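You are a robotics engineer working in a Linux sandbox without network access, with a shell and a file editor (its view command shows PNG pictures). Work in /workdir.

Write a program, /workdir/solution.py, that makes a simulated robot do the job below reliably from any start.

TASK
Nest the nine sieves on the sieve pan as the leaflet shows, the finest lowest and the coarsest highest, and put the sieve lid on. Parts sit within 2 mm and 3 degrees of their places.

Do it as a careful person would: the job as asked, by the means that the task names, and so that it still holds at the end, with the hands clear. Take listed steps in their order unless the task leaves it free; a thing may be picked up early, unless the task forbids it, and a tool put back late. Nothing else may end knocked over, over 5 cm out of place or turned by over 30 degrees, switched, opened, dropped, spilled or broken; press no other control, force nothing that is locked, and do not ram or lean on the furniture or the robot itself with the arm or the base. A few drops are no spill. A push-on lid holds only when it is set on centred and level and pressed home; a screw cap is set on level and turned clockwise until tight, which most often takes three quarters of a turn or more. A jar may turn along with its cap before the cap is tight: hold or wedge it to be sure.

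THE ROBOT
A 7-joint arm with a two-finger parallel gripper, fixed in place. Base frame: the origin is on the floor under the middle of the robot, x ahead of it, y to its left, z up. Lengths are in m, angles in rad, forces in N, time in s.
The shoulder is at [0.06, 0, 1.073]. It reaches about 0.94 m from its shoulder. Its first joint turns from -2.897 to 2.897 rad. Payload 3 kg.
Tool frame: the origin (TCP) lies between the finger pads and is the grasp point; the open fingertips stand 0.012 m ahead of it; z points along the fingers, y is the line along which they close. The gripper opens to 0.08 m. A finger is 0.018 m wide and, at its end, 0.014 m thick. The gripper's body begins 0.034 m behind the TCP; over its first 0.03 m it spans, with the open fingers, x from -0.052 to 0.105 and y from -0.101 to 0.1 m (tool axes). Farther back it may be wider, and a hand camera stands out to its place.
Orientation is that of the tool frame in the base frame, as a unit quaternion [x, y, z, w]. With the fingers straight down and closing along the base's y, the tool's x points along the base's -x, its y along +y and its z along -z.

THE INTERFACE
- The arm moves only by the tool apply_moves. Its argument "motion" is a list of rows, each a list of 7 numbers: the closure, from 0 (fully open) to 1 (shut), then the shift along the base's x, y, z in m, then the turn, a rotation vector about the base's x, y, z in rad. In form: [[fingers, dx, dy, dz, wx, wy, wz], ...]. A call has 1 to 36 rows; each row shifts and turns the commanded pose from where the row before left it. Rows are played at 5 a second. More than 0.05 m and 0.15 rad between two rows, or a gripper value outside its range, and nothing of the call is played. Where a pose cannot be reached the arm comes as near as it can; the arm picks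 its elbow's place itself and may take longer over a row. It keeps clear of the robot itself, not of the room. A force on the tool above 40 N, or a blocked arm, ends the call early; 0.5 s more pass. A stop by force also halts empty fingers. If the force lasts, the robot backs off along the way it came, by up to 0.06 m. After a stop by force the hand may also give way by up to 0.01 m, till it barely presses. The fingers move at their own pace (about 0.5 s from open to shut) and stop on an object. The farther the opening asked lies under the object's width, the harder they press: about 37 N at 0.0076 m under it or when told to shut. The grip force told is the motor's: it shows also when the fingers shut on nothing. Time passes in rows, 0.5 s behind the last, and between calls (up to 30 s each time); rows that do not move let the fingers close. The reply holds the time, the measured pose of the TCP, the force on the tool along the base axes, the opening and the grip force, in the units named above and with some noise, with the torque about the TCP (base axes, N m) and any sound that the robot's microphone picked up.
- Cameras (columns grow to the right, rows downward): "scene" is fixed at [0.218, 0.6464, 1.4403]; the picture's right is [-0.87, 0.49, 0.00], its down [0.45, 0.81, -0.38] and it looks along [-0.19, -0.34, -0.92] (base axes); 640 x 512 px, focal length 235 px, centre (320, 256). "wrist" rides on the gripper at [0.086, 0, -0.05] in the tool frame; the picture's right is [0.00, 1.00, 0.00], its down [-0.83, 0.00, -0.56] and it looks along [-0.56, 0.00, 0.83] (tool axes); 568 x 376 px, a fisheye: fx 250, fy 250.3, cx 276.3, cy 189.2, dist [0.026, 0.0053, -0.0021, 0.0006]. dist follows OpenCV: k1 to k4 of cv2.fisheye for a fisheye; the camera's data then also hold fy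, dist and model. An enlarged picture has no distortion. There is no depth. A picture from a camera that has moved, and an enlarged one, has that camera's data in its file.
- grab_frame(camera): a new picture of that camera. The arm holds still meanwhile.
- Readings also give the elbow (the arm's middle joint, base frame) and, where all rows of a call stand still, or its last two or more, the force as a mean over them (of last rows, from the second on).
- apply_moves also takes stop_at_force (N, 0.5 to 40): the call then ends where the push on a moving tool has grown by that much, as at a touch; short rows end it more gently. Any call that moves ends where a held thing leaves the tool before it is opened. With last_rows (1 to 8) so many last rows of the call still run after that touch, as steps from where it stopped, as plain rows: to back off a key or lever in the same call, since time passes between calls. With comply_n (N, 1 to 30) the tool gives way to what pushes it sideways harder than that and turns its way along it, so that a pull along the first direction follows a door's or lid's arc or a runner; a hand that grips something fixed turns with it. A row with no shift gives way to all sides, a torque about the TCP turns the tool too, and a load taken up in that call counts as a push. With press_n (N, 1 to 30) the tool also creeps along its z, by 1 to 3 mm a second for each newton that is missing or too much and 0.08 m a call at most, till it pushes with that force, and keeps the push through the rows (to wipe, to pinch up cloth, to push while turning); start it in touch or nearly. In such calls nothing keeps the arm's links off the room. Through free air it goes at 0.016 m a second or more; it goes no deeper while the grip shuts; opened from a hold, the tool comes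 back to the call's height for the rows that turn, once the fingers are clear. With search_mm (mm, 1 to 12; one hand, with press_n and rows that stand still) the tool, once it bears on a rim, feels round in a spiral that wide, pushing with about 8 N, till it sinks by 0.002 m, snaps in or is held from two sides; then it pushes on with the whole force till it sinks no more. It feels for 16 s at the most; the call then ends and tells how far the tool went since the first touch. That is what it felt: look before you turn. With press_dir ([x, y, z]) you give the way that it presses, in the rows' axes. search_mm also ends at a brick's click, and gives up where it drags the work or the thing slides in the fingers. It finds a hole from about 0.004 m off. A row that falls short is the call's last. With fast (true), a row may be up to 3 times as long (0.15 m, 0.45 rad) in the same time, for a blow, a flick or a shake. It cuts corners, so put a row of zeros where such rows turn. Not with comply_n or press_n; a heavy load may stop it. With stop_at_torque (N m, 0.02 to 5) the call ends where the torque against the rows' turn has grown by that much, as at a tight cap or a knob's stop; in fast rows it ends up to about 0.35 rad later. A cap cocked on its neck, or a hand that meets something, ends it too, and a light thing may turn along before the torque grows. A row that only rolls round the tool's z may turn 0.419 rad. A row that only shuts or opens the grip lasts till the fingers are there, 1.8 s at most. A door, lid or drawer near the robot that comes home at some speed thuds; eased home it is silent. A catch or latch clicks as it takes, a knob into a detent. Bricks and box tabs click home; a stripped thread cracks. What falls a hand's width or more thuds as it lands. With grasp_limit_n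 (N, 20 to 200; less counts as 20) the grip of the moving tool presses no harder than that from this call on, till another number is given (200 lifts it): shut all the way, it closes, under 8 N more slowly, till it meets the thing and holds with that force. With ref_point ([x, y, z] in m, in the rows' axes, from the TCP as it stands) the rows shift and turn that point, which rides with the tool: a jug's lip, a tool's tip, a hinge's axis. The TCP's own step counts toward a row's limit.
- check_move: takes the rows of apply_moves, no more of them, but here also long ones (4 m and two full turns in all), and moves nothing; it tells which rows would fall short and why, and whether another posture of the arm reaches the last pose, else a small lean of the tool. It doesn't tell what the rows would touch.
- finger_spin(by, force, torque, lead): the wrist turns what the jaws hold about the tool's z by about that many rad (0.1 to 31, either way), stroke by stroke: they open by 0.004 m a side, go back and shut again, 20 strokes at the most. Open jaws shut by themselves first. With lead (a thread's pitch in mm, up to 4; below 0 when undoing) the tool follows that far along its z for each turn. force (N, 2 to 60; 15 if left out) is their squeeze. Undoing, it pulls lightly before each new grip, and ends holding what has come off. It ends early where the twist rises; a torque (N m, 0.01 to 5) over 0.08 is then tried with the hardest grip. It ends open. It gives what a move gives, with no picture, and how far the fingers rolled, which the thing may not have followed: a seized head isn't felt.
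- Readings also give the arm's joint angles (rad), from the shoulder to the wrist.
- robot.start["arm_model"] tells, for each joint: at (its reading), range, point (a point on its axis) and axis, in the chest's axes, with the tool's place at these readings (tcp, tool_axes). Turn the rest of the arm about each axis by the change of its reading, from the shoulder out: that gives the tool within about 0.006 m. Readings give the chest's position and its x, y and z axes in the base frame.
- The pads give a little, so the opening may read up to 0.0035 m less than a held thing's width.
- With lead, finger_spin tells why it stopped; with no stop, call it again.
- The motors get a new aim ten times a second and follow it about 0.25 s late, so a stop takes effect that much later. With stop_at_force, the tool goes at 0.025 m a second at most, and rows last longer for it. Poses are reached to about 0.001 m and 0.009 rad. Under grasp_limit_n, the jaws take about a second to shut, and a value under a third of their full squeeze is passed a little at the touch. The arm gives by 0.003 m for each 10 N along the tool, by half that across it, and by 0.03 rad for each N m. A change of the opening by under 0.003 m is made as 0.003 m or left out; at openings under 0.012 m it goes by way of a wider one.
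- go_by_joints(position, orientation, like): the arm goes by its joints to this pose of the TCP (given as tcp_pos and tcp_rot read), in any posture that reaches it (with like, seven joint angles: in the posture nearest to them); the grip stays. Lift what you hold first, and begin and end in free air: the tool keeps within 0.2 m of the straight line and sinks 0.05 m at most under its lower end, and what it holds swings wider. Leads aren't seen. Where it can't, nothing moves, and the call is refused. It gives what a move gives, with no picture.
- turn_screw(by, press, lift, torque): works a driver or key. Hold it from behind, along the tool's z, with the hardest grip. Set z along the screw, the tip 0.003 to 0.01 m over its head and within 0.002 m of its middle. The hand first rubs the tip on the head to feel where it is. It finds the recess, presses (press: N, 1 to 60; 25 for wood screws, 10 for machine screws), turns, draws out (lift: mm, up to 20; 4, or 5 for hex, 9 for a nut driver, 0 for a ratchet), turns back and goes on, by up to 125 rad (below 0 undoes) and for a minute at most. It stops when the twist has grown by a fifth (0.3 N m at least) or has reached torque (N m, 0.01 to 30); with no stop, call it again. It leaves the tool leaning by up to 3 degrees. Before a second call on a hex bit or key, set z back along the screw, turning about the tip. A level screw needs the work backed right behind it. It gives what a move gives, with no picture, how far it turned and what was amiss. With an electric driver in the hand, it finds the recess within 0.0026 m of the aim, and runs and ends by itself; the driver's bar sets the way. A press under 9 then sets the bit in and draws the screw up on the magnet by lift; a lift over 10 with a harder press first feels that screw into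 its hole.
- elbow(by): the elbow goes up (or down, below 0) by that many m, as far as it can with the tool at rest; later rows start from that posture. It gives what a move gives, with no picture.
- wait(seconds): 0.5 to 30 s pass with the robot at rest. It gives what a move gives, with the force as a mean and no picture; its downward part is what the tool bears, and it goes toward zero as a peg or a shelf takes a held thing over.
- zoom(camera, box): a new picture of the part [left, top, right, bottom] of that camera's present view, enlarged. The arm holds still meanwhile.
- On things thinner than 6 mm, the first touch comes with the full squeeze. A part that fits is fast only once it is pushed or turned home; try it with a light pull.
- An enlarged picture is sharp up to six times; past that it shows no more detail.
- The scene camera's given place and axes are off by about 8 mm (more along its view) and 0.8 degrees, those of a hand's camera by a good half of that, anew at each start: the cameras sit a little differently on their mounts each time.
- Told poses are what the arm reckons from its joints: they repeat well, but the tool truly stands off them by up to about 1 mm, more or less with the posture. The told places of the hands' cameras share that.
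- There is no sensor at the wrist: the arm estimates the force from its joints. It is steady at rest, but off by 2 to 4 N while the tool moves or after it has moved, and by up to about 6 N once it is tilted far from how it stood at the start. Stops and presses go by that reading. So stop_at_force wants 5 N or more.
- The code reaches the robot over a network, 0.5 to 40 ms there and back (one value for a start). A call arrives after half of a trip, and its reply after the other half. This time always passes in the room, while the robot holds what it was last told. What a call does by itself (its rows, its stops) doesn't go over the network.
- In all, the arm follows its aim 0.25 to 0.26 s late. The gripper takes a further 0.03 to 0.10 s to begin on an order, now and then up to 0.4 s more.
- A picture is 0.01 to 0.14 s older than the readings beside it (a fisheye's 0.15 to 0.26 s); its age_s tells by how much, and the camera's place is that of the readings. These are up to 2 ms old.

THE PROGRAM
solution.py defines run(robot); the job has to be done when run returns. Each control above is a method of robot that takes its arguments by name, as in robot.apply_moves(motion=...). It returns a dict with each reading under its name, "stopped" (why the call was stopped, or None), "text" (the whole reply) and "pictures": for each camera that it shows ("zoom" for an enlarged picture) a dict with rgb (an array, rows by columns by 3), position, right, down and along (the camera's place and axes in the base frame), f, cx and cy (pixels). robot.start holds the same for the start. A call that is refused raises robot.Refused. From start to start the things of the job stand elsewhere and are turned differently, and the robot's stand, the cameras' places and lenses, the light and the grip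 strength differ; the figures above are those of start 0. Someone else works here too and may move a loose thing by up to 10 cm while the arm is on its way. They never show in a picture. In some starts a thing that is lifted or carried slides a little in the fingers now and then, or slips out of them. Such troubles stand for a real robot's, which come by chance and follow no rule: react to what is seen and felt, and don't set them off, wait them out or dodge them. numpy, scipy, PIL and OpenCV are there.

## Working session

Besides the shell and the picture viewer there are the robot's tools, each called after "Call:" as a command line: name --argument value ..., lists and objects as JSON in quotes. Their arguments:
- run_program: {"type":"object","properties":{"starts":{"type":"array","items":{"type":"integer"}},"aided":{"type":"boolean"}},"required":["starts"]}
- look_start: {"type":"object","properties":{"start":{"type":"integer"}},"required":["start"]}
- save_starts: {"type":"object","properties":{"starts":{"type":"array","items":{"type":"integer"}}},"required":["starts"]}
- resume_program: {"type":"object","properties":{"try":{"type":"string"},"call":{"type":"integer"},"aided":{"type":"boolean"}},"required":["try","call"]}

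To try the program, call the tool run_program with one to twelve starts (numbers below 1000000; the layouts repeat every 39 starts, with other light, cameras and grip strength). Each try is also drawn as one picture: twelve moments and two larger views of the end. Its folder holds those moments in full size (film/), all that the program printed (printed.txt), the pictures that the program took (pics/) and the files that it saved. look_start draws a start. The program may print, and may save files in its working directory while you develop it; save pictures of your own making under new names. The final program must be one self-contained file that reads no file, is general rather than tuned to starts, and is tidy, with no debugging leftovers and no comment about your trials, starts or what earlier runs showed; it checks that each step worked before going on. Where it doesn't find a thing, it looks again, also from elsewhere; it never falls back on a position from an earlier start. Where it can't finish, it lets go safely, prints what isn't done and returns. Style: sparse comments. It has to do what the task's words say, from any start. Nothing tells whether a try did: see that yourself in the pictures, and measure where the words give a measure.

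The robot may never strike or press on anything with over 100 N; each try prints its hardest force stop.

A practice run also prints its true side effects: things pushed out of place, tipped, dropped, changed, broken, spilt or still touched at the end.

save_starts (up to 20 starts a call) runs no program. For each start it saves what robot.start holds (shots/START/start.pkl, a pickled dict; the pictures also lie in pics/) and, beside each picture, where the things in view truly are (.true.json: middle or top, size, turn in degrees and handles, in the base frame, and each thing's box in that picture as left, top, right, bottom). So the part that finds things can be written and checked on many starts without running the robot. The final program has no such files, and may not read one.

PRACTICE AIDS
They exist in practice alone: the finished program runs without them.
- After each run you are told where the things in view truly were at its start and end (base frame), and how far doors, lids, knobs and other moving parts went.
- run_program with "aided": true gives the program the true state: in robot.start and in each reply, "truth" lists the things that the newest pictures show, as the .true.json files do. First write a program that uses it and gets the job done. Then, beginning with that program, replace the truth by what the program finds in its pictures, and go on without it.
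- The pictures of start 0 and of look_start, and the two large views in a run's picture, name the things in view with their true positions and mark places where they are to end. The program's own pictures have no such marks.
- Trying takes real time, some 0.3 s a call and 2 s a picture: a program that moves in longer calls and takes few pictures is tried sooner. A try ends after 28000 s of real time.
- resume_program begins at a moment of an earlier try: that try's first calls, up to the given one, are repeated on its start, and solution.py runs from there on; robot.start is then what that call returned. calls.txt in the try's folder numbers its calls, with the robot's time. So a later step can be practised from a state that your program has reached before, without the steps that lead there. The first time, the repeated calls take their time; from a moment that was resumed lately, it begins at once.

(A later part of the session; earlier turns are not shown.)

```bash
cd /workdir; cat src/p1b_sight.py src/p2_arm.py
```

```text
def from_above(view, middle, reach, height):
    """The picture as a map of the level plane at that height: colours, which cells show, and their places."""
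    places = grid(reach, CELL).reshape(2 * round(reach / CELL) + 1, -1, 3) + [middle[0], middle[1], height]
    pixels = view.project(places)
    shown = view.shows(pixels) & ((places - view.place) @ view.axes[:, 2] > 0)
    coarse = hidden(view, places[::4, ::4], view.covers).astype(np.uint8)
    shown &= cv2.resize(coarse, shown.shape[::-1], interpolation=cv2.INTER_NEAREST) == 0
    return view.sample(view.rgb, pixels), shown, places


def rim_scores(view, middle, reach, height):
    """A map of how much each place looks like the middle of a level circle of the parts' size."""
    colours, shown, places = from_above(view, middle, reach, height)
    colours = cv2.GaussianBlur(colours, (0, 0), 0.7)
    slope = (cv2.Sobel(colours, -1, 1, 0) + 1j * cv2.Sobel(colours, -1, 0, 1)) / 8
    way = ndimage.gaussian_filter((slope * slope).mean(2), 0.6)
    way *= shown / (ndimage.gaussian_filter((abs(slope) ** 2).mean(2), 0.6) + 9)
    around = grid(24 * CELL, CELL).reshape(49, 49, 3)
    ring = np.exp(-0.5 * ((span(around) - 39.5 * MM) / (1.3 * MM)) ** 2)
    ring = ring / ring.sum() * np.exp(2j * bearing(around))
    return sum(cv2.filter2D(side(way).astype(np.float32), -1, side(ring).astype(np.float32)) for side in (np.real, np.imag)), places


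def find_rims(views, middle, reach, heights, least):
    """Middles of the circles that the views show at any of the heights, the clearest first."""
    layers = [[rim_scores(view, middle, reach, height) for view in views] for height in heights]
    scores = np.array([np.mean([score for score, _ in layer], 0) for layer in layers])
    best = scores.max(0)
    peaks = (scores == cv2.dilate(best, np.ones((45, 45), np.uint8))) & (scores > least)
    return np.array([layer[0][1] for layer in layers])[peaks][np.argsort(-scores[peaks])]


def at_height(view, point, height):
    """The point on the same line of sight at that height."""
    return view.place + (point - view.place) * (height - view.place[2]) / (point[..., 2:] - view.place[2])


def recognise(view, point, bench):
    """The lid or the open rim that an enlarged view shows round that point, if any."""
    parts = [Part(name, at_height(view, point, bench + HEIGHT[name])) for name in ("pan", "lid")]
    rim, lid = (align(view, part, 7 * MM, 15 * MM) for part in parts)
    if len(Outline(view, parts[0]).rows) < 45 or max(rim, lid) < 0.55:
        return None
    return parts[int(lid > 0.6)]


def calibrate(mount, sightings, bench, bench_spread):
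    """Corrects the camera's mount from (view, part) pairs of parts on the bench, and returns the bench's height."""
    views, parts = zip(*sightings)
    _, first, owners = np.unique([part.name for part in parts], return_index=True, return_inverse=True)
    told_places, told_axes = np.array([v.told_place for v in views]), np.array([v.told_axes for v in views])
    stations = fclusterdata(told_places, 5 * MM, "distance") - 1
    seen = np.array([(part.top - view.place) @ view.axes for view, part in sightings])
    distances = np.linalg.norm(seen, axis=1, keepdims=True)
    rays = seen / distances
    close = (distances[:, 0] < 0.25) & [part.kind == "sieve" for part in parts]
    uprights = np.array([part.axes[:, 2] @ view.axes for view, part in sightings])[close]
    along = (0.3 * MM + 0.004 * distances) * [[1 if part.kind == "sieve" else 4] for part in parts]
    tops = np.array([[*parts[i].top[:2], bench + HEIGHT[parts[i].kind]] for i in first])[owners]
    guess = np.r_[mount / MM, np.zeros(1 + 2 * len(first) + 6 * (stations.max() + 1))]

    def errors(x):
        shifts, slips = x[7:7 + 2 * len(first)].reshape(-1, 2), x[7 + 2 * len(first):].reshape(-1, 6)
        sight = tops + np.c_[shifts[owners], np.full(len(parts), x[6])] * MM - told_places
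        sight = sight + slips[stations, :3] * MM + np.cross(slips[stations, 3:] * MM, sight)
        miss = (np.einsum("ni,nij->nj", sight, told_axes) - x[:3] * MM) @ turned(x[3:6] * MM) - seen
        depth = (miss * rays).sum(1, keepdims=True)
        miss = np.c_[(miss - depth * rays) / (0.3 * MM), depth / along]
        leans = np.einsum("nij,nj->ni", told_axes[close], uprights @ turned(x[3:6] * MM).T)[:, :2] / 0.002
        return np.r_[robust(np.r_[miss.ravel(), leans.ravel()], 1.4), (slips / [1, 1, 1, 2, 2, 2]).ravel(), x[:3] / 7, x[3:6] / 10, x[6] * MM / bench_spread]

    x = least_squares(errors, guess, xtol=1e-4).x
    mount[:] = x[:6] * MM
    return bench + x[6] * MM


def tall_points(views, middle, bench):
    """Points of things that stand higher than the sieves, by the parallax between views from one height."""
    maps = [from_above(view, middle, 0.9, bench + 0.1) for view in views]
    smooth = [cv2.GaussianBlur(colours, (0, 0), 0.7) for colours, _, _ in maps]
    details = [colours - cv2.GaussianBlur(colours, (0, 0), 4) for colours in smooth]
    parallaxes, costs = np.arange(-0.74, 1.8, 0.02), []
    for parallax in parallaxes:
        cost = 0
        for view, detail in zip(views[1:], details[1:]):
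            x, y, _ = (view.place - views[0].place) * parallax / CELL
            moved = cv2.warpAffine(detail, np.float32([[1, 0, x], [0, 1, y]]), detail.shape[:2])
            cost = cost + cv2.transform(cv2.absdiff(moved, details[0]), np.ones((1, 3)))
        costs.append(cv2.convertScaleAbs(cv2.blur(cost, (7, 7))[::2, ::2], alpha=2))
    best, least, rival = np.argmin(costs, 0), np.min(costs, 0), np.full(costs[0].shape, 255)
    for index, cost in enumerate(costs):
        rival = np.where(abs(best - index) > 4, np.minimum(rival, cost), rival)
    share = parallaxes[best] / (1 + parallaxes[best])
    shown, places = (layer[::2, ::2] for layer in maps[0][1:])
    points = places + (views[0].place - places) * share[..., None]
    sure = (rival > 1.35 * least + 12) & (points[..., 2] > bench + 0.05) & ndimage.binary_erosion(shown, iterations=2)
    patches, _ = ndimage.label(sure)
    return points[sure & (np.bincount(patches.ravel())[patches] >= 7)]


def unroll(view, part, depths, covers=()):
    """The side of the part that faces the camera: bearings a degree apart, colours, and which columns show."""
    towards = view.place - part.top
    angles = np.radians(np.round(np.degrees(bearing(towards))) + np.arange(-80, 81))
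    outwards = heading(angles) @ part.axes.T
    points = part.top + 39.8 * MM * outwards - np.reshape(depths, (-1, 1, 1)) * MM * part.axes[:, 2]
    pixels, facing = view.project(points), (unit(view.place - points[-1]) * outwards).sum(1)
    shown = (view.shows(pixels) & ~hidden(view, points, [*covers, *view.covers])).all(0)
    return angles, view.sample(view.rgb, pixels), facing * shown


def side_colour(view, part):
    """The colour of the part's side as a share of the bench's, and how well the view shows it."""
    _, colours, facing = unroll(view, part, BAND_DEPTH.get(part.kind, BAND_DEPTH["sieve"]) / MM + np.arange(-6, 7, 2))
    around = part.top - HEIGHT["sieve"] * UP + heading(np.linspace(0, 2 * np.pi, 90)) * [[[0.055]], [[0.065]]]
    pixels = view.project(around)
    bench = view.sample(view.rgb, pixels)[view.shows(pixels) & ~hidden(view, around, [*part.covers(), *view.covers])]
    if (facing > 0.1).sum() < 40 or len(bench) < 10:
        return np.zeros(3), 0.0
    bench = bench[bench.sum(1) >= np.median(bench.sum(1))].mean(0)
    side = colours[:, facing > max(0.1, 0.4 * facing.max())].reshape(-1, 3) / bench
    return np.median(side[side.min(1) <= np.median(side.min(1))], 0), facing.max()


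def colour_mismatch(colour, name):
    seen, expected = np.log(colour + 0.1), np.log(np.add(BANDS.get(name, METAL), 0.1))
    tint, expected_tint = seen - seen.mean(-1, keepdims=True), expected - expected.mean()
    strength = np.clip(tint @ expected_tint / max(expected_tint @ expected_tint, 1e-6), 0.6, 1.6)
    shade = np.log((colour.mean(-1) + 0.1) / np.exp(expected).mean())
    return np.hypot(np.linalg.norm(tint - strength[..., None] * expected_tint, axis=-1), 0.3 * shade)


def other_colour(view, part, margin=0.12):
    """Whether a sieve's side shows a colour that is not its own, or None if it shows too little."""
    colour, shown = side_colour(view, part)
    if part.name not in BANDS or shown < 0.2:
        return None
    return bool(colour_mismatch(colour, part.name) > margin + min(0.14, *[colour_mismatch(colour, name) for name in ORDER]))


def read_label(view, part, covers=()):
    """The bearing of a label on the part's side and how well the view shows it, or (None, 0)."""
    if part.kind not in ("sieve", "pan"):
        return None, 0.0
    angles, colours, facing = unroll(view, part, [6, 20.3, *np.arange(9, 17.5, 0.5)], covers)
    white, readable = colours.min(2), facing > READABLE
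    if part.kind == "pan":
        # The pan's label hardly differs from the metal, so there its lettering counts.
        ground = np.minimum(white[0], white[1])
        mark, half = 1 - np.sort(white[2:], 0)[2] / np.maximum(ground, 1), 19.5
        mark = ndimage.grey_closing(mark, 11)
    else:
        inside, brightness = (np.sort(shade[2:], 0)[-3] for shade in (white, colours.max(2)))
        mark, half = (inside - np.minimum(white[0], white[1])) / (brightness + 5), 21.0
    runs, _ = ndimage.label(readable & (mark > 0.14))
    sizes = np.bincount(runs[runs > 0], minlength=2)
    run = np.flatnonzero(runs == max(sizes.argmax(), 1))
    if len(run) < 9 or np.median(mark[run]) < 0.2:
        return None, 0.0
    level = np.median(mark[run]) / 2
    strong = run[mark[run] > level]
    ends = []
    for end, way in ((strong[0], -1), (strong[-1], 1)):
        while 2 < end < len(mark) - 3 and readable[end + way] and mark[end + way] > level:
            end += way
        if 2 < end < len(mark) - 3 and readable[end + 2 * way]:
            edge = end + way * (mark[end] - level) / (mark[end] - mark[end + way])
            ends.append((edge - way * half, facing[end]))
    if not ends or len(strong) > 2 * half + 5 or abs(ends[0][0] - ends[-1][0]) > 5:
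        return None, 0.0
    middles, weights = np.transpose(ends)
    return angles[0] + np.radians(np.average(middles, weights=weights**2)), weights.sum() / 2


def name_sightings(sightings, names):
    """Tells by their colours which of the named parts the sighted rims are, and fits each in its view."""
    if len(sightings) < 2:
        return []
    owners = fclusterdata([part.top[:2] for _, part in sightings], 0.04, "distance", method="average")
    groups = [[sighting for sighting, owner in zip(sightings, owners) if owner == index] for index in set(owners)]
    costs = np.ones((len(groups), len(names)))
    for cost, group in zip(costs, groups):
        lids = sum(part.kind == "lid" for _, part in group)
        colours, weights = zip(*[side_colour(view, part) for view, part in group])
        for column, name in enumerate(names):
            if name == "lid" and 2 * lids >= len(group):
                cost[column] = 0.1 / lids
            elif name != "lid" and 2 * lids < len(group) and any(weights):
                cost[column] = colour_mismatch(np.average(colours, 0, np.square(weights)), name) + 0.06 / len(group)
    named = []
    for row, column in zip(*linear_sum_assignment(np.minimum(costs, 0.3))):
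        for view, rim in groups[row] if costs[row, column] < 0.3 else []:
            part = Part(names[column], rim.top)
            align(view, part, 3 * MM, 12 * MM)
            if fit([view], part, 15 * MM) > 0.5:
                named.append((view, part))
    return named


def merge_sightings(named, bench):
    """The parts that stand on the bench, by name."""
    parts = {}
    for name in ORDER:
        height = bench + HEIGHT[kind_of(name)]
        group = [(view, part) for view, part in named if part.name == name and abs(part.top[2] - height) < 15 * MM]
        if group:
            parts[name] = Part(name, np.median([at_height(view, part.top, height) for view, part in group], 0))
            label, quality = max((read_label(view, part) for view, part in group), key=lambda reading: reading[1])
            parts[name].label = label if quality > 0.15 else None
    return parts


class Paint:
    """Where a view shows a sieve's colour, as a map of the bench."""

    def __init__(self, view, name, middle, bench):
        colours, shown, places = from_above(view, middle, 0.7, bench)
        colours /= np.median(colours[shown & (span(places - middle) < 0.25)], 0)
        mismatch = colour_mismatch(colours, name)
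        painted = shown & (mismatch < 0.25)
        painted[painted] = mismatch[painted] <= np.min([colour_mismatch(colours[painted], other) for other in ORDER], 0)
        self.view, self.corner, self.places = view, places[0, 0].copy(), places[painted]
        self.map = cv2.GaussianBlur(painted.astype(np.float32), (0, 0), 0.7)

    def agreement(self, middles, axes):
        """For bands with these middles and axes, how much of them shows the colour while their borders do not."""
        across = unit(np.cross(axes, self.view.place - middles))
        angles = np.radians(np.arange(-75, 76, 15))[:, None]
        outwards = np.cross(across, axes)[:, None] * np.cos(angles) + across[:, None] * np.sin(angles)
        ring = middles[:, None] + 39.8 * MM * outwards
        facing = np.maximum((unit(self.view.place - ring) * outwards).sum(-1), 0)
        places = [at_height(self.view, ring + offset * MM * axes[:, None], self.corner[2]) for offset in (-16, -7, 0, 7, 16)]
        rows = np.array([self.view.sample(self.map, (row - self.corner)[..., :2] / CELL) for row in places])
        return ((rows[1:-1].mean(0) * (1 - rows[::4].max(0)) - 0.2) * facing).mean(1)


def find_band(views, name, middle, floors):
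    """A sieve that lies any way on one of the floors, by a random search for its band of paint, and how well it suits."""
    paints, dice = [Paint(view, name, middle, floors[0]) for view in views], np.random.default_rng(0)
    poses, count = np.zeros((0, 6)), 10000
    for paint in [paint for paint in paints if len(paint.places)]:
        tips = dice.choice([0.0, 0.4, 0.8, np.pi / 2], (count, 1))
        axes = heading(dice.uniform(0, 2 * np.pi, count)) * np.sin(tips) + UP * np.cos(tips)
        heights = dice.choice(floors, (count, 1)) + RADIUS * np.sin(tips) + HEIGHT["sieve"] / 2 * np.cos(tips)
        middles = at_height(paint.view, dice.choice(paint.places, count), heights)
        middles -= RADIUS * unit(np.cross(np.cross(axes, unit(paint.view.place - middles) + dice.normal(0, 0.3, (count, 3))), axes))
        poses = np.r_[poses, np.c_[middles, RADIUS * axes]]
    if not len(poses):
        return None, 0.0
    for spread in np.geomspace(8 * MM, 0.7 * MM, 12):
        scores = np.mean([paint.agreement(poses[:, :3], unit(poses[:, 3:])) for paint in paints], 0)
        best = poses[np.argsort(-scores)[:100]]
        poses = np.r_[best, best.repeat(20, 0) + dice.normal(0, spread, (2000, 6))]
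    axis = unit(best[0, 3:]) * np.sign(best[0, 5])
    log("  band", name, "score %.2f" % scores.max(), best[0, :3] / MM, axis)  #DBG
    return Part(name, best[0, :3] + BAND_DEPTH["sieve"] * axis).but(lean=lean_of(axis)), scores.max()


def find_askew(guesses, others, bench):
    """The likeliest part near any of the (view, part) guesses that is none of the others, or None."""
    best, most = None, 0.6
    for view, guess in guesses:
        part, support = refind(view, guess, 12 * MM, bench, 1 * MM)
        known = part.kind == "lid" or other_colour(view, part, 0.06) is False
        apart = min(np.linalg.norm(part.middle - other.middle) for other in others)
        if support > 0.45: log("  odd rim", part.name, guess.top / MM, part.kind, "sup %.2f" % support, part.top / MM, np.degrees(part.lean), "known", known, "apart %.0f" % (apart / MM))  #DBG
        if support > most and known and apart > 12 * MM:
            best, most = part, support
        if most > 0.85:
            break
    return best


class Trouble(Exception):
    """A step did not work as planned."""


# A picture in which nothing can be fitted is a setback like any other.
MISHAPS = (Trouble, ValueError, IndexError, cv2.error)


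def tool_axes(yaw, tilt=0.0):
    """Fingers down and the camera looking towards `yaw`; a positive tilt swings the fingers that way too."""
    return turned(yaw * UP) @ turned([0.0, -tilt, 0.0]) @ np.diag([-1.0, 1.0, -1.0])


def yaw_of(axes):
    return bearing(axes[..., 1]) - np.pi / 2


def turn_between(axes, other):
    return Rotation.from_matrix(other @ np.swapaxes(axes, -1, -2)).as_rotvec()


class Arm:
    def __init__(self, robot):
        self.robot, self.reading = robot, robot.start
        self.model = {key: np.array(value) for key, value in robot.start["arm_model"].items()}
        self.chest = np.array(robot.start["chest position"])
        self.shoulder = self.chest + self.model["point"][1]
        self.opening = FULL_OPENING
        self.settled, self.gripping = True, False

    @property
    def position(self):
        return np.array(self.reading["tcp_pos"])

    @property
    def axes(self):
        return Rotation.from_quat(self.reading["tcp_rot"]).as_matrix()

    @property
    def joints(self):
        return np.array(self.reading["joint angles"])

    def forward(self, joints):
        """The tool's places and axes, and the joints' places and axes, for rows of joint angles."""
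        model, count = self.model, len(joints)
        turn, shift = np.tile(np.eye(3), (count, 1, 1)), np.tile(self.chest, (count, 1))
        places, ways = [], []
        for point, axis, angles in zip(model["point"], model["axis"], (joints - model["at"]).T):
            places.append(turn @ point + shift)
            ways.append(turn @ axis)
            turn = turn @ Rotation.from_rotvec(angles[:, None] * axis).as_matrix()
            shift = places[-1] - turn @ point
        return turn @ model["tcp"] + shift, turn @ model["tool_axes"].T, np.stack(places, 1), np.stack(ways, 1)

    def postures(self, positions, axes):
        """Elbow-up joint angles for the tool poses, and which of the poses are well within reach."""
        positions, axes = np.reshape(positions, (-1, 3)), np.reshape(axes, (-1, 3, 3))
        low, high = self.model["range"].T
        joints = np.tile([0.0, 0.4, 0.0, 1.9, 0.0, 0.8, 0.0], (len(positions), 1))
        joints[:, 0] = bearing(positions - self.shoulder)
        joints[:, 6] = wrap(joints[:, 0] - yaw_of(axes), (low[6] + high[6]) / 2 - np.pi)
        for _ in range(16):
            tool, frames, places, ways = self.forward(joints)
            miss = np.c_[positions - tool, 0.3 * turn_between(frames, axes)]
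            slopes = np.concatenate([np.cross(ways, tool[:, None] - places), 0.3 * ways], 2)
            slopes[:, 2] = 0
            steps = np.linalg.solve(slopes @ slopes.swapaxes(1, 2) + 1e-4 * np.eye(7), slopes @ miss[..., None])
            joints += np.clip(steps[..., 0], -0.4, 0.4)
        within = ((joints > low + 0.12) & (joints < high - 0.12)).all(1) & (joints[:, 3] > LEAST_BEND)
        return joints, within & (np.linalg.norm(miss, axis=1) < 0.5 * MM)

    def give(self):
        """The way that the tool yields to a push from below, per unit of rise."""
        tool, _, places, ways = self.forward(self.joints[None])
        levers = np.cross(ways[0, :4], tool - places[0, :4])
        way = UP + levers.T @ levers[:, 2]
        return way / way[2]

    def call(self, control, **arguments):
        try:
            self.reading = getattr(self.robot, control)(**arguments)
        except self.robot.Refused as refusal:
            raise Trouble(f"{control} was refused: {refusal}") from None
        self.settled = control == "wait"
        if self.gripping and self.reading["gripper_width"] < 0.8 * MM:
            self.gripping = False
            raise Trouble("the fingers have lost the part")
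        return self.reading["stopped"]

    def settle(self):
        if not self.settled:
            self.call("wait", seconds=0.5)

    def swing(self, joints):
        """Goes to that posture by the joints."""
        position, axes = (x[0] for x in self.forward(joints[None])[:2])
        stop = self.call("go_by_joints", position=position.tolist(), like=joints.tolist(),
                         orientation=Rotation.from_matrix(axes).as_quat().tolist())
        if stop:
            raise Trouble(f"the arm stopped on its way: {stop}")

    def glide(self, position, axes=None, step=0.02, **limits):
        """Goes to that pose in a straight line and returns why it stopped early, if it did."""
        way = np.r_[position - self.position, np.zeros(3) if axes is None else turn_between(self.axes, axes)]
        count = int(np.clip(np.ceil(max(np.linalg.norm(way[:3]) / step, np.linalg.norm(way[3:]) / 0.1)), 1, 36))
        return self.call("apply_moves", motion=[[self.closure, *(way / count).tolist()]] * count, **limits)

    @property
    def closure(self):
        return 1 - self.opening / FULL_OPENING

    def set_fingers(self, opening):
        self.opening, self.gripping = opening, False
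        self.call("apply_moves", motion=[[self.closure, *[0.0] * 6]] * 2)

    def grip(self):
        self.set_fingers(0.0)
        if self.reading["gripper_width"] < 0.8 * MM:
            raise Trouble("the fingers shut on nothing")
        self.gripping = True


class Camera:
    """The wrist camera."""

    def __init__(self, arm):
        self.arm, self.mount = arm, np.zeros(6)
        self.first = View(arm.robot.start["pictures"]["wrist"])
        self.offset = (self.first.told_place - arm.position) @ arm.axes
        self.turn = arm.axes.T @ self.first.told_axes

    def expected(self, position, axes):
        """The view that the camera would have at that pose of the tool, without a new picture."""
        view = copy.copy(self.first)
        view.mount, view.told_place, view.told_axes = self.mount, position + axes @ self.offset, axes @ self.turn
        view.covers = hand_covers(position, axes, self.arm.reading["gripper_width"])
        return view

    def take(self, points=None):
        """A picture from where the arm stands, enlarged round the points if any are given."""
        arm = self.arm
        arm.settle()
        expected = self.expected(arm.position, arm.axes)
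        if points is None:
            picture = arm.robot.grab_frame(camera="wrist")["pictures"]["wrist"]
        else:
            pixels = expected.project(points)
            middle, half = (pixels.min(0) + pixels.max(0)) / 2, max(np.ptp(pixels, axis=0).max() / 2, 30)
            box = np.clip([middle - half, middle + half], 0, expected.size)
            if np.ptp(box, axis=0).min() < 20:
                raise Trouble("the camera does not face the part")
            picture = arm.robot.zoom(camera="wrist", box=box.astype(int).ravel().tolist())["pictures"]["zoom"]
        view = View(picture, self.mount)
        # The camera is fixed to the hand, so its place is reckoned from the tool's.
        view.told_place, view.covers = arm.position + view.told_axes @ self.turn.T @ self.offset, expected.covers
        return view


def hand_covers(position, axes, opening):
    """Discs that stand for what the fingers and the gripper's body hide from the camera."""
    discs = [((0, y, -34), 35) for y in range(-90, 91, 15)]
    for z, outwards, radius in FINGER:
        discs += [((x, side * (opening / MM / 2 + outwards + 1), z), radius - 1) for side in (-1, 1) for x in (-3, 3)]
    return [(position + axes @ middle * MM, radius * MM) for middle, radius in discs]
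```

```bash
cd /workdir; cat src/p3_room.py; sed -n 1,330p src/p4_job.py
```

```text
def hand_points():
    """Points on the outside of the gripper's body, the camera and the wrist, in the tool frame."""
    points = [90 * heading(np.linspace(0, 2 * np.pi, 24, endpoint=False)) - 125 * UP]
    for back, front, half_width in ((-32, 32, 102), (-52, 115, 26)):
        for z, spacing in ((-34, 16), (-90, 50)):
            xs, ys = (np.linspace(a, b, round((b - a) / spacing) + 1) for a, b in ((back, front), (-half_width, half_width)))
            points.append(np.stack(np.meshgrid(xs, ys, [z]), -1).reshape(-1, 3))
    return np.vstack(points) * MM


def gap_to_columns(points, columns):
    """Distances from the points to the nearest upright cylinder of the parts' radius, given by its top."""
    apart = points[..., None, :] - np.reshape([*columns, [9.0, 9.0, 0.0]], (-1, 3))
    return np.hypot(np.maximum(span(apart) - RADIUS, 0), np.maximum(apart[..., 2], 0)).min(-1)


class Room:
    """What stands where, and how near the arm comes to it."""

    def __init__(self, arm):
        self.arm, self.hand = arm, hand_points()
        self.bench = BENCH_GUESS
        self.stack, self.loose = [], {}
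        self.fixtures = cKDTree([[9.0, 9.0, 0.0]])

    def set_fixtures(self, points):
        """Takes the points that belong to no part as the tops of things that reach down to the bench."""
        for part in [*self.stack, *self.loose.values()]:
            points = points[(span(points - part.crown) > RADIUS + 12 * MM) | (points[:, 2] > part.crown[2] + 0.045)]
        cells = np.unique(np.round(points[span(points - self.arm.shoulder) > 0.25] / (8 * MM)), axis=0) * 8 * MM
        if len(cells):
            cells = cells[cKDTree(cells).query_ball_point(cells, 0.03, return_length=True) >= 12]
        columns = [cells[cells[:, 2] - drop > self.bench] - drop * UP for drop in np.arange(0, 0.5, 8 * MM)]
        self.fixtures = cKDTree(np.unique(np.round(np.vstack([*columns, [[9.0, 9.0, 0.0]]]), 4), axis=0))

    def move_stack(self, shift):
        for part in self.stack:
            part.top = part.top + shift

    def raised(self, part):
        """Whether the part rests on something other than the bench."""
        return part.top[2] > self.bench + HEIGHT[part.kind] + 5 * MM

    def columns(self, but=None):
        return [part.crown for part in [*self.stack[-1:], *self.loose.values()] if part.name != but]

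    def gap(self, points, columns, reach=ROOMY):
        near = self.fixtures.query(points, distance_upper_bound=reach)[0]
        return np.minimum(near, gap_to_columns(points, columns))

    def clearance(self, joints, opening, columns, finger_columns=None, load=None, floor=0.0):
        """For each posture, the least gap between the arm, with any load, and the things round it."""
        tool, axes, places, ways = self.arm.forward(joints)

        def in_room(points):
            return tool[:, None] + points @ axes.swapaxes(1, 2)

        hand = in_room(self.hand if load is None else np.r_[self.hand, load])
        gaps = [self.gap(hand, columns), hand[..., 2] - self.bench - floor]
        fingers = in_room(np.array([[0, side * (opening + 2 * out * MM) / 2, z * MM] for z, out, _ in FINGER for side in (-1, 1)]))
        thickness = np.repeat([radius - 6 for *_, radius in FINGER], 2) * MM
        gaps.append(self.gap(fingers, columns if finger_columns is None else finger_columns, 2 * ROOMY) - thickness)
        elbow, wrist, across = places[:, 3], places[:, 5], ways[:, 5]
        links = [tool - 0.2 * axes[..., 2], wrist + 0.05 * across, wrist - 0.05 * across]
        links = np.stack(links + [wrist + share * (elbow - wrist) for share in np.linspace(0, 1, 8)], 1)
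        gaps.append(self.gap(links, columns, ROOMY + 0.07) - 0.07)
        return np.minimum(np.concatenate(gaps, 1).min(1), ROOMY)

    def route(self, goal, load=None):
        """The postures to pass on the way to the goal: the lowest way that is clear."""
        arm = self.arm
        ends = np.array([arm.joints, goal])
        places, axes, _, _ = arm.forward(ends)
        ways = [[goal]]
        for height in np.arange(places[:, 2].min() + 0.03, self.bench + 0.5, 0.03):
            over = [self.posture_over(place, frame, height) for place, frame in zip(places, axes)]
            needed = [via for via, place in zip(over, places) if height > place[2] + 0.01]
            ways += [[via, goal] for via in needed] + [[*needed, goal]] * (len(needed) == 2)
        clearance = partial(self.clearance, opening=arm.reading["gripper_width"], columns=self.columns(), load=load, floor=LOW_THINGS)
        wanted = min(20 * MM, *clearance(ends)) - 3 * MM
        best = -1.0, None
        for way in ways:
            stops = [arm.joints, *way]
            path = np.vstack([np.linspace(a, b, int(abs(b - a).max() / 0.04) + 3) for a, b in zip(stops, stops[1:])])
            gaps = clearance(path)
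            away = np.minimum(*(abs(path - end).max(1) for end in ends)) > 0.15
            if gaps.min() >= wanted and (gaps[away] >= 17 * MM).all():
                return way
            best = max(best, (gaps.min(), way), key=lambda entry: entry[0])
        if best[0] < min(wanted, TIGHT / 2):
            raise Trouble("there is no clear way for the arm")
        return best[1]

    def posture_over(self, place, axes, height):
        """A posture at that height over the tool's pose, else an upright one as near to it as the arm reaches."""
        back = np.r_[0, 0:0.3:0.02][:, None] * heading(bearing(self.arm.shoulder - place))
        frames = [axes] + [tool_axes(yaw_of(axes))] * (len(back) - 1)
        joints, reached = self.arm.postures([*place[:2], height] + back, frames)
        return joints[reached.argmax()]


def grasp_poses(part, grasps):
    """Tool places and axes for rows of (yaw, side, tilt).

    A sieve is pinched by its wall, an upturned one is taken across its skirt, and the lid by its knob.
    """
    yaw, side, tilt = grasps.T
    offsets = np.zeros((len(grasps), 3))
    if part.kind == "sieve":
        offsets += 39.2 * MM * side[:, None] * heading(yaw + np.pi / 2) - GRIP_DEPTH * UP
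    elif part.kind == "upturned":
        offsets[:, 2] = 12 * MM * np.cos(tilt) + 9 * MM * abs(np.sin(tilt)) - (SKIRT - 1 * MM)
    else:
        offsets[:, 2] = KNOB_HEIGHT - 2 * MM
    return part.top + offsets @ part.axes.T, part.axes @ np.array([tool_axes(yaw, tilt) for yaw, _, tilt in grasps])


def all_grasps(part, tilts=(0.0,)):
    sides = (-1, 1) if part.kind == "sieve" else (1,)
    return np.array([(yaw, side, tilt) for yaw in YAWS for side in sides for tilt in tilts])


def carried(part, positions, axes, top, spin):
    """Where tool poses that hold the part go when it is spun and set level at `top`."""
    turn = turned(spin * UP) @ part.axes.T
    return top + (positions - part.top) @ turn.T, turn @ axes


def limited(vector, length):
    return vector * min(1.0, length / max(np.linalg.norm(vector), 1e-9))


def half_turns(angle):
    """A sieve has a label on both sides, so half a turn makes no difference."""
    return wrap(2 * angle) / 2


class Job:
    def __init__(self, robot):
        self.arm = Arm(robot)
        self.camera = Camera(self.arm)
        self.room = Room(self.arm)
        self.middle, self.area = None, None
        self.hold, self.origin = None, None
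        self.sightings, self.leans, self.setbacks = [], [], []
        self.calibrated, self.in_doubt, self.interrupted = False, True, False

    # Moving

    @property
    def held(self):
        if self.hold is None:
            return None
        part, position, axes = self.hold
        turn = self.arm.axes @ axes.T
        return part.moved(turn, self.arm.position - turn @ position)

    def note_hold(self, part):
        self.hold = part, self.arm.position, self.arm.axes

    def go(self, position, axes):
        arm, held = self.arm, self.held
        joints, reached = arm.postures(position, axes)
        if not reached[0]:
            raise Trouble("a pose is out of reach")
        load = None if held is None else (held.hull() - arm.position) @ arm.axes
        for posture in self.room.route(joints[0], load):
            arm.swing(posture)

    def room_at(self, positions, axes, opening, columns, finger_columns=None):
        """The clearance of tool poses, and of those just above them; below zero where they are out of reach."""
        joints, reached = self.arm.postures(np.r_[positions, positions + HOVER * UP], np.r_[axes, axes])
        gaps = np.full(len(joints), -1.0)
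        gaps[reached] = self.room.clearance(joints[reached], opening, columns, finger_columns)
        return gaps.reshape(2, -1).min(0)

    def room_for(self, part, positions, axes, columns=None):
        """The clearance of tool poses that hold the part."""
        columns = self.room.columns(but=part.name) if columns is None else columns
        rim = [part.top - 4 * MM * UP] if part.kind == "sieve" else []
        beside = [column for column in columns if span(column - part.top) > RADIUS]
        return self.room_at(positions, axes, OPENING[part.kind], columns + rim, beside)

    def room_to_set(self, part, positions, axes, top, spin):
        return self.room_for(part.level_at(top), *carried(part, positions, axes, top, spin))

    # Finding things

    def find_work(self):
        """The middle of the place where the parts stand."""
        arm, rims = self.arm, np.zeros((0, 3))
        arm.glide([*arm.position[:2], self.overview], step=0.04)
        views = [View(picture) for picture in arm.robot.start["pictures"].values()]
        for turn in (0, -1, 1, -2, 2, None):
            for view in views:
                rims = np.r_[rims, find_rims([view], arm.shoulder, 0.96, [self.room.bench + HEIGHT["sieve"]], 0.62)]
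            rims = rims[span(rims - arm.shoulder) > 0.25]
            near = span(rims[:, None] - rims) < 0.4
            if len(rims) and near.sum(1).max() >= 6:
                group = rims[near[near.sum(1).argmax()]]
                return (group.mean(0) + (group.min(0) + group.max(0)) / 2) / 2
            if turn is not None:
                self.go(arm.shoulder * [1, 1, 0] + 0.4 * heading(0.8 * turn) + self.overview * UP, tool_axes(0.8 * turn))
                views = [self.camera.take()]
        raise Trouble("the sieves are nowhere to be seen")

    @property
    def overview(self):
        return self.room.bench + 0.46

    def survey(self):
        """Looks over the bench from three places and notes the stack, the loose parts and everything tall."""
        room = self.room
        spread = SPREADS[max(self.setbacks.count(len(room.stack)) - 1, 0) % len(SPREADS)]
        names = ORDER[len(room.stack):] if len(room.stack) > 1 else ORDER
        triples, rims, tops = [], [], []
        for station in STATIONS:
            triples.append(self.views_from(station, spread))
            if "pan" not in names:
                self.find_stack(triples[-1])
            for top in room.stack[-1:]:
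                tops.append(self.picture(np.r_[top.hull(0.02), top.hull(0.02) + PITCH * UP]))
            heights = [room.bench + HEIGHT[kind] for kind in ("sieve", "lid")]
            for point in find_rims(triples[-1], self.middle, 0.6, heights, 0.3)[:16]:
                if "pan" in names or span(point - room.stack[0].top) > RADIUS:
                    rims.append((self.picture(Part("pan", point).hull(0.025)), point))
        sightings = [(view, part) for view, point in rims if (part := recognise(view, point, room.bench))]
        if not self.calibrated:
            self.calibrate_roughly(sightings)
        self.sightings = name_sightings(sightings, names)
        room.loose = merge_sightings(self.sightings, room.bench)
        log("survey", len(sightings), "bench %.1f" % (room.bench / MM), "mount", self.camera.mount / MM, "missing", [n for n in names if n not in room.loose], "labels", sum(p.label is not None for p in room.loose.values()))  #DBG
        for name in names:
            if name not in ("pan", *room.loose) and room.stack:
                self.find_fallen(name, rims, tops, [views[0] for views in triples])
        if "pan" in room.loose:
            room.stack.clear()
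        room.set_fixtures(np.vstack([tall_points(views, self.middle, room.bench) for views in triples]))
        if self.area is None:
            if len(room.loose) < 8:
                raise Trouble("too few of the parts are to be seen")
            self.area = Delaunay([part.top[:2] for part in room.loose.values()])
        self.in_doubt = False

    def views_from(self, station, spread):
        """Three pictures from one height, at the station and a little to two sides of it."""
        arm, (back, aside, turn, tilt) = self.arm, station
        outwards, distance = bearing(self.middle - arm.shoulder), span(self.middle - arm.shoulder)
        place = arm.shoulder + np.clip(distance - back, 0.36, 0.58) * heading(outwards)
        place = (place + spread * aside * heading(outwards + np.pi / 2)) * [1, 1, 0] + self.overview * UP
        yaw, views = outwards + turn / spread, []
        self.go(place, tool_axes(yaw, tilt))
        for step in (heading(yaw + np.pi / 2), heading(yaw + np.pi), np.zeros(3)):
            arm.glide(place + 0.05 * step, tool_axes(yaw, tilt), 0.04)
            views.insert(0, self.picture())
        return views

    def calibrate_roughly(self, sightings):
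        """Corrects the camera's mount and the bench's height till the sightings agree with each other."""
        room = self.room
        for _ in range(2):
            rays = [(part.top - view.place) @ view.axes for view, part in sightings]
            named = name_sightings(sightings, ORDER)
            if len(named) >= 10:
                room.bench = calibrate(self.camera.mount, named, room.bench, 0.03)
            for (view, part), ray in zip(sightings, rays):
                part.top = at_height(view, view.place + view.axes @ ray, room.bench + HEIGHT[part.kind])
                align(view, part, 2 * MM)

    def find_fallen(self, name, rims, tops, views):
        """Looks for a part that lies askew or upturned on the bench, on a sieve or on the stack, or on its side."""
        room, height = self.room, HEIGHT[kind_of(name)]
        stack_top = room.stack[-1].top
        floors = [room.bench, room.bench + HEIGHT["sieve"] - SKIRT / 2, stack_top[2] - SKIRT / 2]
        band, score = find_band(views, name, self.middle, floors) if name in BANDS else (None, 0.0)
        guesses = []
        if score > 0.05:
            guesses = [(view, band) for view in [*tops, *dict(rims)] if view.shows(view.project(band.hull())).mean() > 0.8]
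            with suppress(Trouble):
                guesses.append((self.picture(band.hull(0.025)), band))
        guesses += [(view, Part(name, [*stack_top[:2], floors[2] + height])) for view in tops]
        rims = [(view, point) for view, point in rims if span(self.area.points - point[:2]).min() < 0.15]
        guesses += [(view, Part(name, at_height(view, point, floor + height))) for floor in floors[:2] for view, point in rims]
        on_side = score > 0.2 and band.on_side
        part = band if on_side else find_askew(guesses, [*room.stack, *room.loose.values()], room.bench)
        if part:
            room.loose[name] = part
            log("  fallen", name, part.kind, part.middle / MM, part.axes[:, 2], true_of(part))  #DBG

    def find_stack(self, views):
        """Follows the stack if the views show that it has been moved."""
        top = self.room.stack[-1]
        for point in sorted(find_rims(views, top.top, 0.16, [top.top[2]], 0.3)[:5], key=lambda point: span(point - top.top)):
            found = top.level_at(point)
            support = fit_level(self.picture(found.hull(0.02)), found, 7 * MM, 1 * MM)
            log("  find stack sup %.2f" % support, (found.top - top.top) / MM)  #DBG
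            if support > 0.7 and abs(found.top[2] - top.top[2]) < 5 * MM:
                return self.room.move_stack((found.top - top.top) * [1, 1, 0])

    def find(self, name):
        if name not in self.room.loose:
            raise Trouble(f"{title(name)} is not to be seen")
        return self.room.loose[name]

    def picture(self, points=None):
        view = self.camera.take(points)
        view.covers = view.covers + (self.held.covers() if self.hold else [])
        return view

    def measure(self, part):
        """Finds a loose part's pose anew in a close picture from where the arm stands."""
        reach = 7 * MM
        view = self.picture(part.hull(reach + 4 * MM))
        found, support = refind(view, part, reach, self.room.bench, 0.5 * MM if self.calibrated else 3 * MM)
        label, quality = read_label(view, found)
        log("  measure", part.name, found.kind, "sup %.2f" % support, "moved", (found.top - part.top) / MM, "lean", np.degrees(found.lean), "label", label is not None and "%.1f q %.2f" % (np.degrees(label), quality), dev_truth(found, label))  #DBG
        if support < 0.5:
            raise Trouble(f"{title(part.name)} is not where it was")
        part.kind, part.top, part.lean = found.kind, found.top, found.lean * (span(found.lean) > 0.03)
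        if label is not None and (part.label is None or quality > 0.15):
            part.label = label
        return view, found

    def look(self, part, bearings):
        """Measures the part from a clear pose that faces its side at one of the bearings."""
        options = [(b + np.pi + off, abs(off), back, rise) for b in bearings for off in np.radians(np.arange(-40, 41, 10))
                   for back in (0.03, 0.08, 0.13) for rise in (0.07, 0.12, 0.2, 0.3)]
        yaw, off, back, rise = np.transpose(options)
        positions = part.top - back[:, None] * heading(yaw) + rise[:, None] * UP
        axes = np.array([tool_axes(y) for y in yaw])
        joints, good = self.arm.postures(positions, axes)
        good[good] = self.room.clearance(joints[good], FULL_OPENING, self.room.columns()) > 2 * TIGHT
        if not good.any():
            return None
        ahead = back + self.camera.offset[0]
        facing = (ahead * np.cos(off + 0.35) - RADIUS) / np.hypot(ahead - RADIUS, rise + 0.06)
        best = np.argmax(np.minimum(facing, 0.45) - 0.5 * back - 0.02 * abs(joints - self.arm.joints).max(1) - 9 * ~good)
        self.go(positions[best], axes[best])
        return self.measure(part)

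    def find_label(self, part):
        start = bearing(self.arm.shoulder - part.top)
        for turn in (0, 90, 45, 135) if part.kind == "sieve" else (0, 90, 270, 180, 45, 135, 225, 315):
            if part.label is None and part.kind != "upturned":
                self.look(part, start + np.radians([turn, turn + 180] if part.kind == "sieve" else [turn]))

    def feel_bench(self, pan):
        """The bench's height, by a light touch on the pan's floor."""
        arm, axes = self.arm, self.axes_over(pan)
        floor = pan.top - (HEIGHT["pan"] - TOUCH_HEIGHT) * UP
        self.go(floor + (HOVER + 10 * MM) * UP, axes)
        self.measure(pan)
        floor[:2] = pan.top[:2]
        arm.set_fingers(0.0)
        arm.glide(floor + 12 * MM * UP, axes, 5 * MM, stop_at_force=9)
        heights = [np.inf]
        while len(heights) < 5 and arm.glide(floor - 12 * MM * UP, axes, 1 * MM, stop_at_force=6):
            arm.settle()
            heights.append(arm.position[2])
            log("  touch %.1f" % (heights[-1] / MM), arm.reading["contact_force"])  #DBG
            if abs(heights[-1] - heights[-2]) < 1 * MM and heights[-1] < floor[2] + 11 * MM:
                arm.glide(floor + (HOVER + 10 * MM) * UP, axes)
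                arm.set_fingers(FULL_OPENING)
                return np.mean(heights[-2:]) - TOUCH_HEIGHT
            arm.glide(arm.position + 5 * MM * UP, axes)
        raise Trouble("the pan's floor is not where it seemed")

    def axes_over(self, part):
        """The roomiest way for the tool to stand over the middle of the part."""
        yaws = yaw_of(self.arm.axes) + np.radians(sorted(range(-180, 180, 15), key=abs))
        axes = np.array([tool_axes(yaw) for yaw in yaws])
        gaps = self.room_for(part, np.tile(part.top, (len(axes), 1)), axes)
        if gaps.max() < TIGHT / 2:
            raise Trouble(f"there is no room over {title(part.name)}")
        return axes[np.minimum(gaps, 2 * TIGHT).argmax()]

    def calibrate(self):
        """Ties the camera to the fingers: feels the bench, and looks at one sieve from all round."""
        room = self.room
        bench = self.feel_bench(self.find("pan"))
        sieves = [part for part in room.loose.values() if part.kind == "sieve" and part.name != "black"]
        sieve = min(sieves, key=lambda part: abs(span(part.top - self.arm.shoulder) - 0.52) + span(part.top - self.middle) / 2)
        close = [self.look(sieve, [bearing(self.arm.shoulder - sieve.top) + turn]) for turn in (-2.0, 0.0, 2.0)]
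        close = [(view, part) for view, part in filter(None, close) if fit([view], part, 3 * MM, 0.05) > 0.5]
        calibrate(self.camera.mount, self.sightings + close, bench, 0.3 * MM)
        for part in room.loose.values():
            part.top[2] = bench + HEIGHT[part.kind]
        room.bench, self.calibrated = bench, True
        log("calibrated bench %.1f" % (bench / MM), "mount", self.camera.mount / MM)  #DBG

    def begin_stack(self):
        pan = self.find("pan")
        self.find_label(pan)
        self.look(pan, [bearing(self.arm.shoulder - pan.top) if pan.label is None else pan.label])
        self.room.stack.append(self.room.loose.pop("pan"))

    # Planning

    def seat(self, part):
        """Where the part's top belongs on the stack: the play in each joint is used to keep over the pan."""
        pan, below = self.room.stack[0], self.room.stack[-1]
        return below.top + (HEIGHT[part.kind] - SKIRT) * UP + limited((pan.top - below.top) * [1, 1, 0], PLAY)

    def spins(self, part):
        """The turns that put the part's labels in line with the pan's."""
        label = self.room.stack[0].label
        if label is None or part.label is None:
            return np.radians(np.arange(-180, 180, 30))
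        return half_turns(label - part.label) + np.array([0, np.pi])

    def grasp_for_stack(self, part):
        """The best upright grasp with which the part can go on the stack, or None."""
        grasps = all_grasps(part)
        positions, axes = grasp_poses(part, grasps)
        there = np.max([self.room_to_set(part, positions, axes, self.seat(part), spin) for spin in self.spins(part)], 0)
        gaps = np.minimum(self.room_for(part, positions, axes), there)
        merit = np.minimum(gaps, 20 * MM) - 0.5 * MM * abs(wrap(grasps[:, 0] - yaw_of(self.arm.axes)))
        if part.label is not None:
            towards = bearing(positions + axes @ self.camera.offset - part.top)
            merit -= 8 * MM * np.clip(abs(half_turns(towards - part.label)), 0.2, 1.0)
        best = np.argmax(np.where(gaps >= TIGHT, merit, -1))
        log("  plan", part.name, "options", (gaps >= TIGHT).sum(), "gap %.0f" % (gaps[best] / MM), np.degrees(grasps[best, 0]), grasps[best, 1])  #DBG
        return grasps[best] if gaps[best] >= TIGHT else None

    def columns_at_turn(self, name):
        """What will stand about when it is that part's turn."""
        room, level = self.room, ORDER.index(name)
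        top = room.stack[0].top + (level - 1) * PITCH * UP
        return [top, *[part.crown for other, part in room.loose.items() if ORDER.index(other) > level]]
```

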